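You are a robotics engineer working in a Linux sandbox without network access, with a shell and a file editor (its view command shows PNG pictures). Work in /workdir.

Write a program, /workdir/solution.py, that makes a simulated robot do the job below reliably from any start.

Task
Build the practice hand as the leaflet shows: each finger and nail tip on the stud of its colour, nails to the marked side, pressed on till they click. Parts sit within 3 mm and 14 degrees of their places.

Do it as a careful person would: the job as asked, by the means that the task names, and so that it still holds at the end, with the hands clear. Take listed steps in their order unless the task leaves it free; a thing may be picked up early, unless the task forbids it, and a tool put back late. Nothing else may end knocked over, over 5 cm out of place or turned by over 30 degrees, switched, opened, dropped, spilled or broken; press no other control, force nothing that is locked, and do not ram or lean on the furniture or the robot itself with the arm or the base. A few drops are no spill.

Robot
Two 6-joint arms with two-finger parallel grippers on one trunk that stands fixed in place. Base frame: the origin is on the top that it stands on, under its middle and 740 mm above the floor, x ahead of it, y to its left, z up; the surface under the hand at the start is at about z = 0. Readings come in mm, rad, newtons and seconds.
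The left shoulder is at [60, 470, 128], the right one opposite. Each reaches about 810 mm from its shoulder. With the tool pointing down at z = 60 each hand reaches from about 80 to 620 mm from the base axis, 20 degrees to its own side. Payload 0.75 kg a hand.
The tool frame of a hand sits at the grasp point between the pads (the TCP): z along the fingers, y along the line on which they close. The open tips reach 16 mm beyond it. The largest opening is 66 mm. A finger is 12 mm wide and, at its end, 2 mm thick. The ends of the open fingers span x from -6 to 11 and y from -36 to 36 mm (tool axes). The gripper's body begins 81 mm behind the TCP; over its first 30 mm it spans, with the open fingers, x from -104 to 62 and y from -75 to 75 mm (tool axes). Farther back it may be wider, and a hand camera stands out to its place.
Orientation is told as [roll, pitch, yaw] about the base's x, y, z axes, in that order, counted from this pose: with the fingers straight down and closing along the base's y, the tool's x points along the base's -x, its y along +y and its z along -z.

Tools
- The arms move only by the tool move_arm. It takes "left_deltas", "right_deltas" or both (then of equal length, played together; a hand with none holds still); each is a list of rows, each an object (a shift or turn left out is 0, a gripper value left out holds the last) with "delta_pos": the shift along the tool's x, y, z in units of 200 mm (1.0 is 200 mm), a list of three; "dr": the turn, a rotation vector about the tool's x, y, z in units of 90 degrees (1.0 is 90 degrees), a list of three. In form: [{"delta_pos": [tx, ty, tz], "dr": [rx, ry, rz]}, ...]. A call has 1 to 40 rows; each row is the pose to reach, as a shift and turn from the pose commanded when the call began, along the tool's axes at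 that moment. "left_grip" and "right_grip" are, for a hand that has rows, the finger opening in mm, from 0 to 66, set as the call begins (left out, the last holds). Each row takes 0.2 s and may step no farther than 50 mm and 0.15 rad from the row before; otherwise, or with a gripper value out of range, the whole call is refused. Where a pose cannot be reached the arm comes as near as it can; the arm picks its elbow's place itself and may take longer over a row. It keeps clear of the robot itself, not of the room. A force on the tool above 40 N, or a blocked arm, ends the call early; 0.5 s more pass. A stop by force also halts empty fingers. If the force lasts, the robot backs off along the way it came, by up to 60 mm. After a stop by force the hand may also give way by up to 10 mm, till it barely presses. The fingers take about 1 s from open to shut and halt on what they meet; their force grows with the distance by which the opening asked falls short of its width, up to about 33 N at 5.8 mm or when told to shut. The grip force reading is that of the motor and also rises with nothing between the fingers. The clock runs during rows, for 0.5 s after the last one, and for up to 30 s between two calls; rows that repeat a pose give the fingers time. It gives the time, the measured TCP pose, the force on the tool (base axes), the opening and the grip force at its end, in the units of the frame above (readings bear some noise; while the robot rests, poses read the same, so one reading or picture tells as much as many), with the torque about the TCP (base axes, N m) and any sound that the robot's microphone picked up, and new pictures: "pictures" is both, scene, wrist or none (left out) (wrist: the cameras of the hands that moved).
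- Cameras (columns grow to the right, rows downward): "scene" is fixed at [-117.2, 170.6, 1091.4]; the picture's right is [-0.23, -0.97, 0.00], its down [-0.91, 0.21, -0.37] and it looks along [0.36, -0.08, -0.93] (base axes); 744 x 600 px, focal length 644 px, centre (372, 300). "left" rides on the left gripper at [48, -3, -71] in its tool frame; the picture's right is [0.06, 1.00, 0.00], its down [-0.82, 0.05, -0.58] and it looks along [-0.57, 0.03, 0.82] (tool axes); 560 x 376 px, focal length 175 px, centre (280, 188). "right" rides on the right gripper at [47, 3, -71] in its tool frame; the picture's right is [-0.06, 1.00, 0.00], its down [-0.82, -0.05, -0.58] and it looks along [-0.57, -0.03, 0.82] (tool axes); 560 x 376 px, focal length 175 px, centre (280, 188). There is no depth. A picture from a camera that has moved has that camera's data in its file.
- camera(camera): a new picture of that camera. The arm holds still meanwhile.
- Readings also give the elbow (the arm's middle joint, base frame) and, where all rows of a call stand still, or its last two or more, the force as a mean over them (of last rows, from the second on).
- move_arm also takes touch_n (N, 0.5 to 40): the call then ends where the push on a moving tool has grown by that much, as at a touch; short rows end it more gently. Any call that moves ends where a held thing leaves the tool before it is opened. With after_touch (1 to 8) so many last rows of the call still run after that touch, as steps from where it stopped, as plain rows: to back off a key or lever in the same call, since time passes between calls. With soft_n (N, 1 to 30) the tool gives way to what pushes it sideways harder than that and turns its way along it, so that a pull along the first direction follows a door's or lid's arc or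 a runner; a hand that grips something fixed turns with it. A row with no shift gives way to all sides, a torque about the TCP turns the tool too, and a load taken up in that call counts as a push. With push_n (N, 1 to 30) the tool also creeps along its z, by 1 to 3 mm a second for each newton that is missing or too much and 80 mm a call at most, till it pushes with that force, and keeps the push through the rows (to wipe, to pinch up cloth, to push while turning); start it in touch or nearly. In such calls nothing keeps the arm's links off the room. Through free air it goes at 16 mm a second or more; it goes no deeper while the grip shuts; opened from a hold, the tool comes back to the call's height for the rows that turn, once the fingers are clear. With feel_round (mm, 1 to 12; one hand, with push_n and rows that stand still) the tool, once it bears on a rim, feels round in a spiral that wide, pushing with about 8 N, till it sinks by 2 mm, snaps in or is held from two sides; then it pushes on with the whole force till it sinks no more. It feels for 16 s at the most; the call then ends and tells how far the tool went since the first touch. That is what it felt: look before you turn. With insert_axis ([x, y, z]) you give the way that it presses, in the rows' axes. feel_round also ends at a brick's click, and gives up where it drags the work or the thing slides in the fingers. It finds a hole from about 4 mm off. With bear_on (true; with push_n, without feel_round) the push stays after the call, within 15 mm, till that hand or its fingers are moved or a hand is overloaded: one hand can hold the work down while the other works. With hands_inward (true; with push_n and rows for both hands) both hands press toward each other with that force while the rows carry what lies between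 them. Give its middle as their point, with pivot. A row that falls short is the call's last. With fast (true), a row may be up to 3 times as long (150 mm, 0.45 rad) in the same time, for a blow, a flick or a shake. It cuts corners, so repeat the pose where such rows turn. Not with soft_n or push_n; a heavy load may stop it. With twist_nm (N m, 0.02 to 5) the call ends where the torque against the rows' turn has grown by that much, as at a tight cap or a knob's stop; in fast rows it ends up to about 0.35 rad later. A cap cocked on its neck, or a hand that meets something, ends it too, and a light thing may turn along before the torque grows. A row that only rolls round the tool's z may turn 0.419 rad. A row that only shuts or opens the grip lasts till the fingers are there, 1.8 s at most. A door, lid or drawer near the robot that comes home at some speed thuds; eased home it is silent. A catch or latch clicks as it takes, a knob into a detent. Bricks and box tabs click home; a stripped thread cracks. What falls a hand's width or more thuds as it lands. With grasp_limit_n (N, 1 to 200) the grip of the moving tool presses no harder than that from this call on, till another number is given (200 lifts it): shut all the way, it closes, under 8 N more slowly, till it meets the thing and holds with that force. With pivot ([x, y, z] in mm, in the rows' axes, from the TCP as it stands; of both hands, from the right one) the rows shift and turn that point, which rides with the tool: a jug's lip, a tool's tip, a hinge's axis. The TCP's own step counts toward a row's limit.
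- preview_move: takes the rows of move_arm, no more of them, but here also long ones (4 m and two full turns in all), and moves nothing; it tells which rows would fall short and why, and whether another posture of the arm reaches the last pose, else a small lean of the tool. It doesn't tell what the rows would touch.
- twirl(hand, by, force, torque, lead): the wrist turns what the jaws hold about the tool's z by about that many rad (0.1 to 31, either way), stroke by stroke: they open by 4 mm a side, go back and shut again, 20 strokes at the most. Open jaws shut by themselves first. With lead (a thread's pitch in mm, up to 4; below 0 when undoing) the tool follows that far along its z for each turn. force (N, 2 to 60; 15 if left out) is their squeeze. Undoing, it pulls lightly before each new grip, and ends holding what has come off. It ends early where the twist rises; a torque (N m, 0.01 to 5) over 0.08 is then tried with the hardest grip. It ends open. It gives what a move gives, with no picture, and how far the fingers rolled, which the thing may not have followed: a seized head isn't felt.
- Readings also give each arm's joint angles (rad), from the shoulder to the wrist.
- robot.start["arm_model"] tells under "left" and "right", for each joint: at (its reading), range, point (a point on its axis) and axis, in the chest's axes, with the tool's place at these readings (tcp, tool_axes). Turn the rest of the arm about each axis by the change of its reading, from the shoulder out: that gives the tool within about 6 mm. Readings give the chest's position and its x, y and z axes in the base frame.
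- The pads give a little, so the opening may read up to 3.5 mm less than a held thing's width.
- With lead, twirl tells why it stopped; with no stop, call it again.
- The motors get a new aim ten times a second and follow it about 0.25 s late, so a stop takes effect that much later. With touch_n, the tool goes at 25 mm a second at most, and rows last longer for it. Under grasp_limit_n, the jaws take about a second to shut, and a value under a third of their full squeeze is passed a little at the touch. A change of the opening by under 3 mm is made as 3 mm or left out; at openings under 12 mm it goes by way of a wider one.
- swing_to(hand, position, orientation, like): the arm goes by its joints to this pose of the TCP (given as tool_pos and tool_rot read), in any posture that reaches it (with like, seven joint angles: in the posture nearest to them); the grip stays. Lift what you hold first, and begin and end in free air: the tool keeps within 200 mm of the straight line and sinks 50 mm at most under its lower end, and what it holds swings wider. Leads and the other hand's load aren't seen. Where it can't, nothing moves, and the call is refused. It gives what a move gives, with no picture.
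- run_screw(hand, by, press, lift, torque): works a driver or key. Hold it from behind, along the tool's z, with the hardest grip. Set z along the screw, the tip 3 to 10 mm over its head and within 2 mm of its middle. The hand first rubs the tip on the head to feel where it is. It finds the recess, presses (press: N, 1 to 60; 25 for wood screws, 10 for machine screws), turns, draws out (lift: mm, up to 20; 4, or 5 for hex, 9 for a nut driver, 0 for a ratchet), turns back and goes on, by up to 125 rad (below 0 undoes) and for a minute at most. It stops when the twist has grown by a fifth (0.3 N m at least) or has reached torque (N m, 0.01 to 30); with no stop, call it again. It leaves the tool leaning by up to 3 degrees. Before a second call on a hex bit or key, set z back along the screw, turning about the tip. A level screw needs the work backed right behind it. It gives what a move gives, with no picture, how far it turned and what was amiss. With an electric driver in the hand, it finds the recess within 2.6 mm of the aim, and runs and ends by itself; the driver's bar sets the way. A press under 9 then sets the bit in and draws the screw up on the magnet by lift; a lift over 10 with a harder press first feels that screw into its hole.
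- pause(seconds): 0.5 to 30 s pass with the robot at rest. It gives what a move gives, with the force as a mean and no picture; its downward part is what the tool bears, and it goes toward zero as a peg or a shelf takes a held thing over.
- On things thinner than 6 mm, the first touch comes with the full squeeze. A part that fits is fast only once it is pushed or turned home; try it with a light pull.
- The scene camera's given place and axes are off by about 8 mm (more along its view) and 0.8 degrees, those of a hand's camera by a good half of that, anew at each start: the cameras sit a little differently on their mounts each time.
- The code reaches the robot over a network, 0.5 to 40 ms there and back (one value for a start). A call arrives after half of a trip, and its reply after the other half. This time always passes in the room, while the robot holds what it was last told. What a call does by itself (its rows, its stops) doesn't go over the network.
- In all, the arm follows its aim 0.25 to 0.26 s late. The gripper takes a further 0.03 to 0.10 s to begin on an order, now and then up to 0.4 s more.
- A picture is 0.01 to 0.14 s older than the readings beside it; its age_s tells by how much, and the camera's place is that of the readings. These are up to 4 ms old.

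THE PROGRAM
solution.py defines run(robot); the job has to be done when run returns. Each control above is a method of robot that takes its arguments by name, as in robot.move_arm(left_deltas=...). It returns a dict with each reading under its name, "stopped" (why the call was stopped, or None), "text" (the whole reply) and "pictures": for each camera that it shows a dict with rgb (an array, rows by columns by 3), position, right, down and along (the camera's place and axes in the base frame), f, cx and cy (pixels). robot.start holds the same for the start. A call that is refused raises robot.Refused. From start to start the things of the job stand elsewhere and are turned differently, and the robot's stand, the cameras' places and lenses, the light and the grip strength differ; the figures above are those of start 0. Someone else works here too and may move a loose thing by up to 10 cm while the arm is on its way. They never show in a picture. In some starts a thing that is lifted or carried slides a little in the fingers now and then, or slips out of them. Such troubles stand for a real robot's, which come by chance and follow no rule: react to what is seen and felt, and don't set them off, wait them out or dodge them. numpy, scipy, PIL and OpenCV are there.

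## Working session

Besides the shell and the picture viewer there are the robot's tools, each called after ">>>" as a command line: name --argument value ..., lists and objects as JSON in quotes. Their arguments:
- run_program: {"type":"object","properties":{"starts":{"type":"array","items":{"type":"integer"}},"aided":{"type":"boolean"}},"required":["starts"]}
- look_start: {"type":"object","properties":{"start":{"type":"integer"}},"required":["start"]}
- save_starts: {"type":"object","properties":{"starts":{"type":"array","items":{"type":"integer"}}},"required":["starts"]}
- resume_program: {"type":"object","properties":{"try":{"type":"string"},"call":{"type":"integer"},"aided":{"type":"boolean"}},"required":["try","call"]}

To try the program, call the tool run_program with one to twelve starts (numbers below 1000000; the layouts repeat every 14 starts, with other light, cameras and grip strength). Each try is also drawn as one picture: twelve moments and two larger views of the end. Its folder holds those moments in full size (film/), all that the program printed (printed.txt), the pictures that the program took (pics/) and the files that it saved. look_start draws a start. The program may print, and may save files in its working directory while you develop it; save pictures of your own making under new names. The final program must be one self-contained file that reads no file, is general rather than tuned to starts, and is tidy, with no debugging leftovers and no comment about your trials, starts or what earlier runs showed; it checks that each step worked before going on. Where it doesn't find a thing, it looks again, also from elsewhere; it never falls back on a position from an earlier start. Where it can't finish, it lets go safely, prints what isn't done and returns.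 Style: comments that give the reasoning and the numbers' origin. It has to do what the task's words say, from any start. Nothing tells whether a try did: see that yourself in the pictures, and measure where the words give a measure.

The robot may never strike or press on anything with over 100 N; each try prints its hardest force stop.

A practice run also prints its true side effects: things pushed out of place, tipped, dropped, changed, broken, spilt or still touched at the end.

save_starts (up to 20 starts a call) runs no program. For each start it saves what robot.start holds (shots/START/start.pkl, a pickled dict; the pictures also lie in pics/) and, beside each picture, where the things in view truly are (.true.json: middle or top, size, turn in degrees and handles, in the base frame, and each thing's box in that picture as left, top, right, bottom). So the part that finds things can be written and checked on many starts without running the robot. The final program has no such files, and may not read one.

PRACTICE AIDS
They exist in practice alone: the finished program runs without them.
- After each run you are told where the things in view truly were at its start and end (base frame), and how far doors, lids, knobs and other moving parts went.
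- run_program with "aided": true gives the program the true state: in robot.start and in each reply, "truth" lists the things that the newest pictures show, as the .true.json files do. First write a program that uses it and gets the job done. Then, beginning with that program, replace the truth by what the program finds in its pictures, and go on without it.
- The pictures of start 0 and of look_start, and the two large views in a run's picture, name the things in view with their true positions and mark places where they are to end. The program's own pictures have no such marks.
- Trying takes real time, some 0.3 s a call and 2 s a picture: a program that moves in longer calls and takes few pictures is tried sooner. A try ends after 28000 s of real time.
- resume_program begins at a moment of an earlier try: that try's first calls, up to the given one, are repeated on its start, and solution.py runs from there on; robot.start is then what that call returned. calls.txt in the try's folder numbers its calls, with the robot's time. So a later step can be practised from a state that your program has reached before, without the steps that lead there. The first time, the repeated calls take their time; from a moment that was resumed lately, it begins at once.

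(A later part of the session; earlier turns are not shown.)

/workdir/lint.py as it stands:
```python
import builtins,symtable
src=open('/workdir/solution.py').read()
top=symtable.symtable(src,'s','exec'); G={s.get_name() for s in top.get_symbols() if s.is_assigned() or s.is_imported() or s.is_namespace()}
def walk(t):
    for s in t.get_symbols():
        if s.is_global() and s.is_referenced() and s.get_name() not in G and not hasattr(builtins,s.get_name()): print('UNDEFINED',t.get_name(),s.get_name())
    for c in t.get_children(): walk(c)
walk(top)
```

```bash
cd /workdir; wc -l src/*.py; cat build.sh
```

```text
   139 src/a_geometry.py
   275 src/b_view.py
   234 src/c_shapes.py
   356 src/d_finding.py
   184 src/e_room.py
   254 src/f_arm.py
   188 src/g_looking.py
   229 src/h_planning.py
   382 src/i_building.py
  2241 total
#!/bin/bash
# build.sh dev [extra.py] | final
cd /workdir
if [ "$1" = final ]; then cat src/*.py | grep -v '#dbg' | sed 's/  #final$//' | python3 -c "import sys;print(sys.stdin.read().rstrip())" > solution.py
else cat src/*.py dbg.py $2 | grep -v '#final$' > solution.py; fi
python3 -m py_compile solution.py && wc -l solution.py
python3 lint.py
```

```bash
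cd /workdir && ls runs/035_start73; grep -n "" runs/035_start73/dbg.txt | sed -n 1,110p | cut -c1-260
```

```text
calls.txt
dbg.txt
film
film.png
pics
printed.txt
slim.pkl
snap.pkl
solution.py
1:#56 SURVEY t=254 stand [250.4  40.2   0. ] -115.2 ERR [-15.9  67.7   0. ] -2.2
2:#56    Fr 0.87 [289. 304.  10.] tilt 90 ERR [-3.   2.5 -0.3] tilt 1
3:#56    Fy 0.94 [203. 209.  42.] tilt 0 ERR [-1.2  2.6  0.2] tilt 0 yaw 53
4:#56    Fg 0.68 [240. 291.  47.] tilt 0 ERR [-1.3  3.9 -0.4] tilt 0 yaw 153
5:#56    Fb 0.86 [ 23. 201.   8.] tilt 90 ERR [-1.3  2.6  0.2] tilt 0
6:#56    Fp 1.05 [120. 207.  37.] tilt 0 ERR [-1.7  2.8 -0. ] tilt 0 yaw 156
7:#56    Nr 0.95 [ 269. -345.   10.] tilt 86 ERR [-0.2 -0.6 -0.1] tilt -1
8:#56    Ny 0.78 [  78. -149.    7.] tilt 93 ERR [ 1.  -2.6  0.3] tilt -6
9:#56    Ng 0.80 [ 152. -126.    8.] tilt 95 ERR [ 1.5 -2.   0.6] tilt -4
10:#56    Nb 0.77 [ 225. -178.   34.] tilt 0 ERR [ 0.6 -2.1 -0.5] tilt 0 yaw -5
11:#56    Np 0.78 [ 200. -125.    6.] tilt 99 ERR [ 0.7  0.6 -0.3] tilt -1
12:#61 inspect Fr 0.83 [289. 304.  10.] tilt 90 ERR [-2.6  2.9 -0.3] tilt 1
13:#61 move Fr 9.2 False
14:#61 eased 3.1
15:#61 slide [160.5 287.2  18.7] [138.4 286.5  18.7]
16:#65 in [0.3 0.4 0.6] [-0.4, -0.4, 1.9]
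17:#66 slid [ 3.6 -0.   1.1] [4.8, -1.7, 1.1]
18:#76 board off plan [0.2 0.3] -0.3 total [-13.7   0.4] 3.9 ERR [-0.7  1.6]
19:#76 == inspect Fr
20:#80 inspect Fr 0.87 [290. 304.  10.] tilt 90 ERR [-1.8  2.2 -0.3] tilt 1
21:#80 move Fr 2.9 True
22:#80 plan left lean 60 pinch [-0.8 -0.2 16.5] open+9 roll 12
23:#85 hover 0.91 [0.7 0.  0. ]
24:#85 hover Fr 0.87 [290. 304.  10.] tilt 90 ERR [-1.   2.2 -0.3] tilt 1
25:#88 down [ 0.1  0.3 -0. ] [-0.1, 2.1, 4.5]
26:#88 at grasp [ 0.1  0.3 -0. ] [-0.1, 2.1, 4.5]
27:#89 width 17.7 14.5 21
28:#90 target [376. 340.   0.]
29:#93 held 0.71 w 17.7 foot [-0.1  0.4  2. ] turn [0.  0.2 0. ]  [ 0.  -1.7  2.2] tilt -0 yaw -171
30:#93 slip taken over
31:#97 down [-0.1 -1.4  2.1] [-4.8, -0.9, 8.2]
32:#99 == inspect Fr
33:#104 inspect Fr 0.64 [376. 342.  21.] tilt 0 ERR [0.4 1.5 0.7] tilt 0 yaw -172
34:#104 creases -32 0.0 116
35:#107 creases -8 0.82 18
36:#107 creased Fr 0.64 [376. 342.  21.] tilt 0 ERR [0.4 1.5 0.7] tilt 0 yaw -0
37:#107 plan left lean -0 pinch [ 0.  0. 13.] open+14 roll 0
38:#110 hover 0.59 [-0.5  0.6  0. ]
39:#110 hover Fr 0.64 [375. 343.  21.] tilt 0 ERR [-0.1  2.1  0.7] tilt 0 yaw -0
40:#113 down [-0.3  0.4  0.7] [1.0, -0.7, 2.3]
41:#113 at grasp [-0.3  0.4  0.7] [1.0, -0.7, 2.3]
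42:#114 width 18.0 14.5 21
43:#115 == mount Fr
44:#119 held 0.96 w 18.0 foot [-0.4  0.2 -0.1] turn [ 0.  -1.2 -0. ]  [-1.9  1.   0.9] tilt 1 yaw -0
45:#121 held 0.97 w 18.0 foot [-0.1  0.2 -0.7] turn [ 0.  -0.9 -0. ]  [-1.7  1.3  0.8] tilt -0 yaw -0
46:#121 stand -0.82 moved [15.2  2.4  0. ] 0.0 [246.1  25.5   0. ] -115.2 ERR [-0.6 69.6  0. ] -2.2
47:#121 !! The red finger: the stand is not where it was.
48:#122 target [214. 124.   0.]
49:#123    >> left stopped in row 17 : the force on the tool passed its limit at 51 N (the readings are from after the stop)
50:#123 !! While setting the red finger down: the left arm stopped in row 17 (left hand): the force on the tool passed its limit at 51 N (the readings are from after the stop); the commanded pose is now the measured one.
51:#125 !! While setting the red finger down: there is no place to set it down.
52:#126 target [375.5 342.6   0.7]
53:#130 held 0.66 w 18.0 foot [-2.4  0.2  0.4] turn [ 0.  -4.5 -0. ]  [-1.8  3.2  0.3] tilt 5 yaw -1
54:#130 slip taken over
55:#132 down [-0.1  0.5  0. ] [-1.9, 1.0, 6.6]
56:#134 == inspect Fr
57:#188 SURVEY t=537 stand [180.9  52.8   0. ] -112.9 ERR [-0.3 -1.1  0. ] 0.1
58:#188    Fr 0.45 [376. 341.  21.] tilt 0 ERR [-0.6  2.6  0.7] tilt 0 yaw -0
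59:#188    Fy 0.92 [192. 212.  42.] tilt 0 ERR [-1.1  2.6  0.3] tilt 0 yaw 53
60:#188    Fg 0.66 [223. 297.  47.] tilt 0 ERR [-1.3  4.9 -0.3] tilt 0 yaw 153
61:#188    Fb 0.94 [ 24. 201.   8.] tilt 90 ERR [-1.   2.4  0.2] tilt 0
62:#188    Fp 1.02 [110. 204.  37.] tilt 0 ERR [-2.   2.8  0. ] tilt 0 yaw 156
63:#188    Nr 0.93 [ 269. -345.   10.] tilt 86 ERR [-0.2 -0.6 -0.1] tilt -1
64:#188    Ny 0.76 [  77. -149.    7.] tilt 94 ERR [ 0.9 -2.5  0.3] tilt -5
65:#188    Ng 0.81 [ 152. -126.    8.] tilt 96 ERR [ 1.6 -1.9  0.6] tilt -3
66:#188    Nb 0.71 [ 225. -178.   34.] tilt 0 ERR [ 0.8 -2.1 -0.4] tilt 0 yaw -4
67:#188    Np 0.78 [ 200. -124.    6.] tilt 98 ERR [ 0.7  1.  -0.2] tilt -2
68:#192 inspect Fr 0.72 [375. 340.  21.] tilt 0 ERR [-1.7  1.7  1.1] tilt 0 yaw -0
69:#192 creases -10 0.47 60
70:#194 creases -10 0.96 60
71:#196 creases -10 1.46 60
72:#198 creases -10 1.9 60
73:#200 creased Fr 0.72 [375. 340.  21.] tilt 0 ERR [-1.7  1.7  1.1] tilt 0 yaw -2
74:#200 plan left lean 6 pinch [ 0.   0.  14.5] open+14 roll 0
75:#203 hover 0.65 [0.2 0.5 0. ]
76:#203 hover Fr 0.72 [375. 341.  21.] tilt 0 ERR [-1.4  2.2  1.1] tilt 0 yaw -2
77:#205 down [-0.2 -0.1  0.6] [0.3, -0.4, 2.3]
78:#205 at grasp [-0.2 -0.1  0.6] [0.3, -0.4, 2.3]
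79:#206 width 18.0 14.5 21
80:#207 == mount Fr
81:#210 held 0.92 w 18.0 foot [-2.  -0.1  0.5] turn [ 0.  -1.4  0. ]  [-1.4  1.8  0.7] tilt 0 yaw -3
82:#212 held 0.79 w 18.0 foot [-2.5 -0.1  0.7] turn [ 0. -3.  0.]  [-1.4  2.6 -0. ] tilt 2 yaw -3
83:#212 slip taken over
84:#212 stand 0.95 moved [-0.6  0.1  0. ] -0.0 [181.2  53.3   0. ] -112.9 ERR [-0.9 -1.1  0. ] 0.1
85:#212 seat [-0.2  0.2  0. ]
86:#212 aim [0. 0. 0.]
87:#214 above [-0.4  0.2 12.7] [-0.   0.1  0.2] F [ 1.4 -0.2  1.4] t=496 TRUE [-0.3  1.4 12. ] tilt 3 yaw 2
88:#215 touch [-0.7  0.2  8.4] [-0.   0.2  0.2] F [0.  1.  8.6] t=496 TRUE [-0.3  1.4  8. ] tilt 3 yaw 2
89:#215 wiggle 0
90:#216 step [-0.8 -0.7  5. ] [-0.2  0.2  0.2] F [ 0.4 -3.1  2.5] t=498 TRUE [-0.8  0.1  5. ] tilt 3 yaw 2
91:#216 wiggle 0
92:#217 step [-0.9 -0.5  2.5] [-0.2  0.2  0.1] F [ 0.9 -3.6  3.2] t=500 TRUE [0.1 0.5 3. ] tilt 3 yaw 2
93:#218 turned [0.1 0.2 2.2] [0.3 0.2 9.8] F [ 0.3 -0.9 -1.7] t=501 TRUE [0.1 0.5 2. ] tilt 3 yaw 11
94:#219 turned [0.6 0.5 2.5] [-0.6 -0.  -9.7] F [ 0.1 -2.2 -0.9] t=503 TRUE [-0.3  1.4  2. ] tilt 3 yaw -6
95:#220 turned [0.3 0.4 2.5] [-0.1  0.1 -0.4] F [ 1.1 -2.   0.5] t=504 TRUE [-0.3  1.4  2. ] tilt 3 yaw 2
96:#221    >> left heard: snap
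97:#221 pushed 16 [0.3 0.1 0.1] [-0.2  0.  -0.1] F [-0.3 -1.  15.4] t=506 TRUE [0.1 0.5 0. ] tilt 2 yaw 2
98:#224 MOUNTED Fr TRUE [0.1 0.5 0. ] tilt 0 yaw 2 real t=597
99:#226 overview 0.92 moved [-0.2 -0.1  0. ] -0.8 [181.1  53.5   0. ] -113.7 ERR [-1.1 -1.2  0. ] -0.7
100:#226 == inspect Fy
101:#231 inspect Fy 0.94 [192. 212.  42.] tilt 0 ERR [-1.1  2.2  0.1] tilt 0 yaw 53
102:#231 creases -134 0.63 46
103:#231 creased Fy 0.94 [192. 212.  42.] tilt 0 ERR [-1.1  2.2  0.1] tilt 0 yaw 5
104:#231 plan left lean 6 pinch [ 0.  0. 13.] open+14 roll 0
105:#234 hover 0.94 [-0.   0.1  0. ]
106:#234 hover Fy 0.94 [192. 212.  42.] tilt 0 ERR [-1.1  2.3  0.1] tilt 0 yaw 5
107:#237 down [ 0.9  0.6 -0.3] [0.4, -0.6, 1.9]
108:#238 at grasp [-0.   0.1 -0.6] [0.3, -0.4, -0.6]
109:#239 width 15.6 11.5 18.0
110:#240 == mount Fy
```

```bash
cd /workdir && cat src/i_building.py
```

```text
# --------------------------------------------------------------------------------------
# Building
# --------------------------------------------------------------------------------------

# A socket takes its stud from about 1 mm off, which is also how well the stud is seen.
# So it is felt for, at the likeliest of these offsets from where it was seen.
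OFFSETS = np.stack(combinations(np.arange(-4.8, 5, 0.4), np.arange(-4.8, 5, 0.4), [0.0]), 1)
TOUCHES = 5
LIGHT_PUSH = 4.5  # N; a part on a stud's edge swivels in the jaws from about 8
STIR, TWIST = 1.5, 7 * DEG  # how far a part that will not go on is stirred, and twisted either way
SWEEP = 10 * DEG  # the twist that squares a part on its stud; more would brush its neighbour
ROUNDS, SETBACKS = 12, 6  # looks at a part, or setbacks with it, before it is put off
TIGHT = 7.0  # a grasp that costs more than this grazes something


def bell(offsets, width):
    return np.exp(-0.5 * (offsets ** 2).sum(-1) / width ** 2)


class Builder(Lookout):

    def __init__(self, robot):
        super().__init__(robot)
        self.taken = (None, None)  # the part that was picked up last, and from where

    def build(self):
        """Mounts the parts in the leaflet's order. One that was put off is tried once more."""
        for lap, part in itertools.product((1, 2), self.scene.parts):
            if pkey(part) not in G.get('only', pkey(part)): continue  #dbg
            for _ in range(ROUNDS):
                if part.mounted or part.failures >= lap * SETBACKS or not self.has_stud(part):
                    break
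                if self.scene.stand is not None: snapshot(self, 'inspect', part)  #dbg
                try:
                    self.inspect(part)
                    self.advance(part)
                except (Setback, ValueError, cv2.error) as setback:
                    if not isinstance(setback, Setback): say(traceback.format_exc())  #dbg
                    print(f"The {part.name}: {setback}.")
                    part.failures += 1
                    give_up(self)  #dbg
                    self.recover()
        try:
            self.park()
        except Setback as setback:
            print(f"While parking: {setback}.")
        missing = [part.name for part in self.scene.parts if not part.mounted]
        print(f"Not mounted: {', '.join(missing)}." if missing else "All ten parts have clicked home.")

    def has_stud(self, part):
        """Whether the stud for a part is in place; a nail tip's is on top of its finger."""
        return not part.is_nail or any(other.mounted and other.colour == part.colour for other in self.scene.parts)

    def advance(self, part):
        """Takes a part one step on: out of a corner, onto its foot, or onto its stud."""
        planner = Planner(self.scene, part, self.arms.values())
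        if part.upright() and (plan := planner.for_seat()):
            self.pick(plan, part)
            return self.mount(plan.arm, part)
        after = planner.for_seat(here=False)
        if after is None:
            raise Setback("its stud is out of reach")
        if self.move(planner, after):
            return
        # It may be a neighbour that is in the way; failing that, the board goes farther off.
        middle = place(part.pose, part.middle)
        gaps = {other: np.linalg.norm(place(other.pose, other.middle) - middle) for other in self.scene.loose()}
        for other in sorted(gaps, key=gaps.get)[1:]:
            if gaps[other] < 85 and self.move(Planner(self.scene, other, self.arms.values())):
                return
        if not (slide := planner.for_board()):
            raise Setback("there is no way to take hold of it")
        self.slide_board(slide)

    def move(self, planner, after=None):
        """Puts a part in a free place, or slides the board off it. False if neither helps."""
        part, (plan, upright) = planner.part, planner.for_moving()
        say('move', pkey(part), plan and round(plan.cost, 1), upright)  #dbg
        if (plan is None or plan.cost > TIGHT) and (slide := planner.for_board()):
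            eased = copy.copy(self.scene)
            eased.boards = {**eased.boards, slide.side: slide.board}
            better, _ = Planner(eased, part, self.arms.values()).for_moving()
            say('eased', better and round(better.cost, 1))  #dbg
            if better and (plan is None or better.cost < plan.cost - 2):
                self.slide_board(slide)
                return True
        if plan:
            self.pick(plan, part)
            self.set_down(plan.arm, part, upright, after if upright else None)
        return plan is not None

    def slide_board(self, slide):
        """Slides a board with the shut fingertips, and looks where things have ended up."""
        scene, arm = self.scene, self.use(slide.arm.hand)
        TAG[0] = 'slide'; say('slide', place(slide.start, PINCH), place(slide.end, PINCH))  #dbg
        arm.travel(shifted(slide.start, 30 * UP), Room(scene), 0)
        arm.line(shifted(slide.start, 15 * UP))
        arm.settle(shifted(slide.start, 15 * UP))
        arm.line(slide.start, step=4)
        say('in', place(arm.tool, PINCH) - place(slide.start, PINCH), arm.reply[arm.hand + '_force'])  #dbg
        arm.line(slide.end, step=5)
        say('slid', place(arm.tool, PINCH) - place(slide.end, PINCH), arm.reply[arm.hand + '_force'])  #dbg
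        arm.line(shifted(blend(slide.end, slide.start, 0.3), 30 * UP))
        riding = slide.board @ inverse(scene.boards[slide.side])
        near = [part for part in scene.loose() if part.pose[1, 3] * SIDE[slide.side] > 0]
        for part in near:
            if scene.beyond_boards(place(part.pose, part.middle)) < 0:
                part.pose = riding @ part.pose
        scene.boards[slide.side] = slide.board
        views = self.low_views(slide.side)
        scene.fit_boards(views, 40)
        for part in near:
            fit = scene.fit_part(part, views, part.pose, spread=8.0)
            part.pose = fit.pose if fit.score > FAINT else part.pose
        tell_board(self, slide)  #dbg

    def go_down(self, plan, part):
        """Brings the open jaws down round a part, by a last look from just above it."""
        arm, rise = self.use(plan.arm.hand), headroom(part, part.upright())
        tell_plan(plan, part)  #dbg
        arm.travel(withdrawn(part.pose @ plan.grasp, rise), Room(self.scene), plan.opening)
        fit = self.scene.fit_level(part, arm.look())
        moved = np.linalg.norm(place(fit.pose, part.middle) - place(part.pose, part.middle))
        say('hover', round(fit.score, 2), place(fit.pose, part.middle) - place(part.pose, part.middle))  #dbg
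        if fit.score < GONE or moved > 6:
            raise Setback("it is not where it was")
        part.pose = fit.pose
        tell_part(self, part, 'hover')  #dbg
        tool = part.pose @ plan.grasp
        arm.line(withdrawn(tool, rise - 10))
        arm.settle(withdrawn(tool, rise - 10))
        return arm, tool

    def pick(self, plan, part):
        TAG[0] = 'pick ' + pkey(part)  #dbg
        arm, tool = self.go_down(plan, part)
        arm.line(tool, step=8, touch_n=20)  # beside a board, a jaw may come down on its edge
        say('down', place(arm.tool, PINCH) - place(tool, PINCH), arm.reply[arm.hand + '_force'])  #dbg
        if np.linalg.norm(place(arm.tool, PINCH) - place(tool, PINCH)) > 6:
            raise Setback("the jaws did not get down round it")
        arm.settle(tool)
        say('at grasp', place(arm.tool, PINCH) - place(tool, PINCH), arm.reply[arm.hand + '_force'])  #dbg
        # The pads give by about 2 mm. End to end, they may meet a nail tip's dome or its point.
        if endwise(plan.grasp):
            arm.grip(0, squeeze=10)
            least, most, middle = part.length - (18 if part.is_nail else 5), part.length + 2, part.middle
        else:
            arm.grip(0)
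            least, most, middle = 2 * part.radius - 5.5, 2 * part.radius + 1, place(plan.grasp, PINCH)[2] * UP
        say('width', arm.opening, least, most)  #dbg
        if not least < arm.opening < most:
            raise Setback(f"the jaws shut to {arm.opening:.0f} mm, not on it")
        # The jaws have set the part midway between them, and square to them.
        held = inverse(arm.tool) @ part.pose
        middle, square = place(held, middle), turn(np.cross(held[:3, 2], plan.grasp[2, :3]) * [1, 0, 1])
        rise, part.pose, self.taken = headroom(part, part.upright()), None, (part, part.pose)
        arm.hold(part, pose(middle * [1, 0, 1], square) @ pose(-middle) @ held)
        arm.back_off(rise)

    def look_in_hand(self, arm, part, doubt=0.0):
        """A picture that tells how the held part sits; the part is then blanked out of it.
        A slip by less than doubt (mm, or twice as many degrees) is put down to the picture."""
        view = arm.look()
        fit = fit_held(part, view, arm.held)
        tell_held(self, arm, part, fit)  #dbg
        if not arm.holding:
            raise Setback("it has slipped out")
        slip = inverse(arm.held) @ fit.pose
        slipped = max(np.linalg.norm(slip[:3, 3]), np.linalg.norm(turn_vector(slip)) / (2 * DEG))
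        if fit.score > FAINT and slipped > doubt:
            say('slip taken over')  #dbg
            arm.hold(part, fit.pose)
        hide(view, place(view.tool @ arm.held, part.shape.corners))
        return view

    def set_down(self, arm, part, upright, after=None):
        TAG[0] = 'set ' + pkey(part)  #dbg
        target = Planner(self.scene, part).resting_place(arm, upright, after)
        if target is None:
            raise Setback("there is no place to set it down")
        self.lower(arm, part, target)

    def lower(self, arm, part, target):
        upright = part.upright(target)
        say('target', target[:3, 3])  #dbg
        arm.travel(shifted(target @ inverse(arm.held), 30 * UP), Room(self.scene))
        if upright:
            self.look_in_hand(arm, part)
        tool = target @ inverse(arm.held)
        arm.line(shifted(tool, 5 * UP))
        arm.settle(shifted(tool, 5 * UP), arm.held[:3, 3])
        # The arm is soft: aimed a little too deep, it sets the part down with a few newtons.
        arm.line(shifted(tool, -1.5 * UP), step=3)
        say('down', place(arm.tool, arm.held[:3, 3]) - target[:3, 3], arm.reply[arm.hand + '_force'])  #dbg
        arm.release(arm.opening + RELEASE_GAP)
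        part.pose = target
        arm.back_off(headroom(part, upright))

    def mount(self, arm, part):
        """Carries the held part to its stud and presses it on."""
        snapshot(self, 'mount', part)  #dbg
        arm.clicked = False
        # How the part was gripped is better known than a picture can tell, unless it will not go on so.
        for doubt in (2.5, 0.0):
            if (seat := self.feel_for_stud(arm, part, self.sight_seat(arm, part, doubt))) is not None:
                break
        else:
            raise Setback("it does not go onto its stud")
        if not self.press(arm, part, seat):
            raise Setback("it did not click home")
        part.mounted = True
        arm.release(2 * part.radius + RELEASE_GAP)
        arm.back_off(place(seat, (part.length + 22) * UP)[2] - place(arm.tool, PINCH)[2])
        tell_mounted(self, arm, part)  #dbg
        self.view_stand(arm)

    def view_stand(self, arm):
        """Fits the stand anew with an empty hand, which hides nothing of the row of studs."""
        scene = self.scene
        broadside = bearing(scene.stand[:3, 1]) + np.array([0, np.pi])
        view = self.look_at(arm, place(scene.stand, [-14, 0, 125]), 170, 30 * DEG, broadside)
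        fit = scene.fit_stand([view], scene.stand)
        tell_stand(self, fit, 'overview')  #dbg
        if fit.score < FAINT:
            self.lost_track = True
        else:
            scene.stand = fit.pose

    def sight_seat(self, arm, part, doubt):
        """The seat's pose, seen from either side of the row so that the held part hides little."""
        scene, views = self.scene, []
        for side in (30, -30):
            home, room = scene.stand @ part.seat @ inverse(arm.held), Room(scene)
            height, share, back = combinations(np.arange(35, 130, 10), (1, 0.6, 0.3), (0, 15, 30))
            inward = heading(bearing(SHOULDER[arm.hand] - home[:3, 3]))
            tools = shifted(np.array([home] * len(height)), np.outer(height, UP)
                            + np.outer(side * share, home[:3, 1]) + np.outer(back, inward))
            joints = arm.calibration.joints(tools)
            best, _ = cheapest(height / 30 + 4 * (1 - share) + back / 15 + strain(joints),
                               lambda i: room.arm_crowding(arm.calibration, joints[i], arm.opening, arm.load, 6))
            if best is not None:
                arm.travel(tools[best], room)
                views.append(self.look_in_hand(arm, part, doubt))
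        fit = scene.fit_stand(views, scene.stand, swing=0.004) if views else Fit(None, 0.0, -1.0)
        tell_stand(self, fit)  #dbg
        if fit.score < GONE:
            self.lost_track = True
            raise Setback("the stand is not where it was")
        scene.stand = fit.pose
        seat = scene.fit_seat(part, views)
        say('seat', (inverse(scene.stand @ part.seat) @ seat)[:3, 3])  #dbg
        return seat

    def feel_for_stud(self, arm, part, seat):
        """Touches down with the held part till it goes on, and gives the seat as felt; or None.
        Each miss lowers the odds round it."""
        joints, room = arm.calibration.joints(seat @ inverse(arm.held))[None], Room(self.scene, part)
        if not np.isfinite(joints).all() or room.arm_crowding(arm.calibration, joints, arm.opening) > 2.5:
            raise Setback("the hand has no room at its stud")
        odds, chances = bell(OFFSETS - arm.misaim, 1.4), bell(OFFSETS[:, None] - OFFSETS, 0.9)
        raised = 0.0
        for touch in range(TOUCHES):
            aim = OFFSETS[np.argmax(chances @ odds)]
            say('aim', aim)  #dbg
            self.touch_down(arm, part, shifted(seat, aim + raised * UP))
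            # If the part stops above the stud's top, it reaches lower in the jaws than was thought.
            raised = np.clip(arm.height_over(seat) - STUD_HEIGHT, raised, 3)
            on = self.slip_on(arm, part, shifted(seat, aim + raised * UP), [TWIST, -TWIST] if touch else [])
            reached = (arm.tool @ arm.held - seat)[:3, 3] * [1, 1, 0]
            if on:
                arm.misaim = (arm.misaim + reached) / 2
                return shifted(seat, reached + raised * UP)
            odds *= 1 - 0.8 * np.maximum(bell(OFFSETS - aim, 1.0), bell(OFFSETS - reached, 1.0))
            arm.line(shifted(arm.tool, max(STUD_HEIGHT + 3 + raised - arm.height_over(seat), 2) * UP))
        arm.line(shifted(arm.tool, 15 * UP))
        return None

    def touch_down(self, arm, part, seat):
        """Lowers the held part straight to 4 mm under its stud's top; the soft arm makes that gentle."""
        home, foot = seat @ inverse(arm.held), arm.held[:3, 3]
        if arm.height_over(seat) > STUD_HEIGHT + 11:
            over = shifted(home, arm.height_over(seat) * UP)
            arm.line(over)
            arm.settle(over, foot, 2)
        above = shifted(home, (STUD_HEIGHT + 3) * UP)
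        arm.line(above, step=8)
        arm.settle(above, foot)
        tell_seat(self, arm, part, seat, 'above')  #dbg
        arm.line(shifted(home, (STUD_HEIGHT - 4) * UP))
        tell_seat(self, arm, part, seat, 'touch')  #dbg

    def slip_on(self, arm, part, seat, twists):
        """Works the held part onto its stud with a few newtons. True if it is well past the chamfers,
        which are 2 mm deep, and too rough to guide it unless it is stirred."""
        wiggles, sinking = [0.0, *twists], True
        while not arm.clicked and (before := arm.height_over(seat)) > 4 and (sinking or wiggles and before > 6):
            say('wiggle', 0 if sinking else 1 if wiggles[0] == 0 else 2 if wiggles[0] > 0 else 3)  #dbg
            if sinking:
                arm.bear_down(LIGHT_PUSH)
            else:
                arm.bear_down(LIGHT_PUSH, STIR, wiggles.pop(0) - arm.yaw_over(seat))
            tell_seat(self, arm, part, seat, 'step')  #dbg
            sinking = arm.height_over(seat) < min(before - 1.2, STUD_HEIGHT - 2)
        return arm.clicked or arm.height_over(seat) < 6

    def press(self, arm, part, seat):
        """Presses a part that is on its stud home. True if it has clicked."""
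        if self.push_till_click(arm, part, seat):
            return True
        fit = fit_held(part, arm.look(), inverse(arm.tool) @ seat)
        tell_held(self, arm, part, fit)  #dbg
        if (arm.tool @ fit.pose)[2, 2] < np.cos(10 * DEG):  # it has keeled over, and would fall if let go
            return False
        # A weak grip slides along the part. Higher up, the jaws bear on a nail tip's dome or on a
        # finger's shoulder. There they close on its stud's flat, so they had best be square to it.
        low = inverse(arm.held)
        rise = part.length - (14.5 if part.is_nail else 2.5) - place(low, PINCH)[2]
        highs = about_axis(2, np.arctan(low[0, 1] / low[1, 1]) * np.array([0, 1]), rise * UP) @ low
        best, _ = best_choice(np.array([4.0, 0.0]), [(arm, Room(self.scene, part), seat @ highs, arm.opening)])
        for grasp in (highs[best or 0], low):
            self.regrip(arm, part, seat, grasp)
            if self.push_till_click(arm, part, seat):
                return True
        return False

    def push_till_click(self, arm, part, seat):
        """Squares a part on its stud, and pushes ever harder; it clicks at about 15 N.

        It may have spun in the jaws unseen, would click even 15 degrees off, and cannot be turned
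        afterwards. But the stud's flat stops it at 18 degrees, where the jaws slip on it. So
        after a twist of 10 degrees either way, it is 8 degrees off at the most.
        """
        middle = arm.yaw_over(seat) / 2  # a twist that helped it on may not have been needed
        for yaw in middle + np.array([SWEEP, -SWEEP, 0]):
            arm.bear_down(0, twist=yaw - arm.yaw_over(seat))
            tell_seat(self, arm, part, seat, 'turned')  #dbg
        for force in (16, 22, 28):
            # A hand that gets below the seat is sliding along the part.
            if arm.clicked or arm.height_over(seat) < -4:
                break
            arm.bear_down(force)
            tell_seat(self, arm, part, seat, 'pushed %d' % force)  #dbg
        arm.bear_down(0)
        return arm.clicked

    def regrip(self, arm, part, seat, grasp):
        """Takes another hold on a part that stands on its stud."""
        arm.release(2 * part.radius + RELEASE_GAP)
        arm.line(seat @ grasp, step=8)
        arm.settle(seat @ grasp)
        arm.grip(0)
        arm.hold(part, inverse(grasp))
        if not arm.holding:
            raise Setback("it has fallen off its stud")
        tell_seat(self, arm, part, seat, 'regrip w=%.1f' % arm.opening)  #dbg

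    def recover(self):
        """After a setback the hand sets down what it still holds, and backs away."""
        TAG[0] = 'recover'  #dbg
        arm, (part, origin) = self.arms[self.busy or "left"], self.taken
        ways = [lambda: self.set_down(arm, part, True), lambda: self.set_down(arm, part, False),
                lambda: self.lower(arm, part, origin)]
        for way in ways:
            if arm.holding:
                try:
                    arm.take_aim()
                    arm.back_off(2 * STUD_HEIGHT)  # the part may still be on its stud
                    return way()
                except Setback as setback:
                    print(f"While setting the {part.name} down: {setback}.")
        try:
            arm.take_aim()
            if arm.opening > 5:  # shut fingertips may be in a hole
                arm.release(arm.opening + 8)
            arm.forget_load()
            arm.back_off(40)
        except Setback as setback:
            print(f"While backing away: {setback}.")


def run(robot):
    Builder(robot).build()
```

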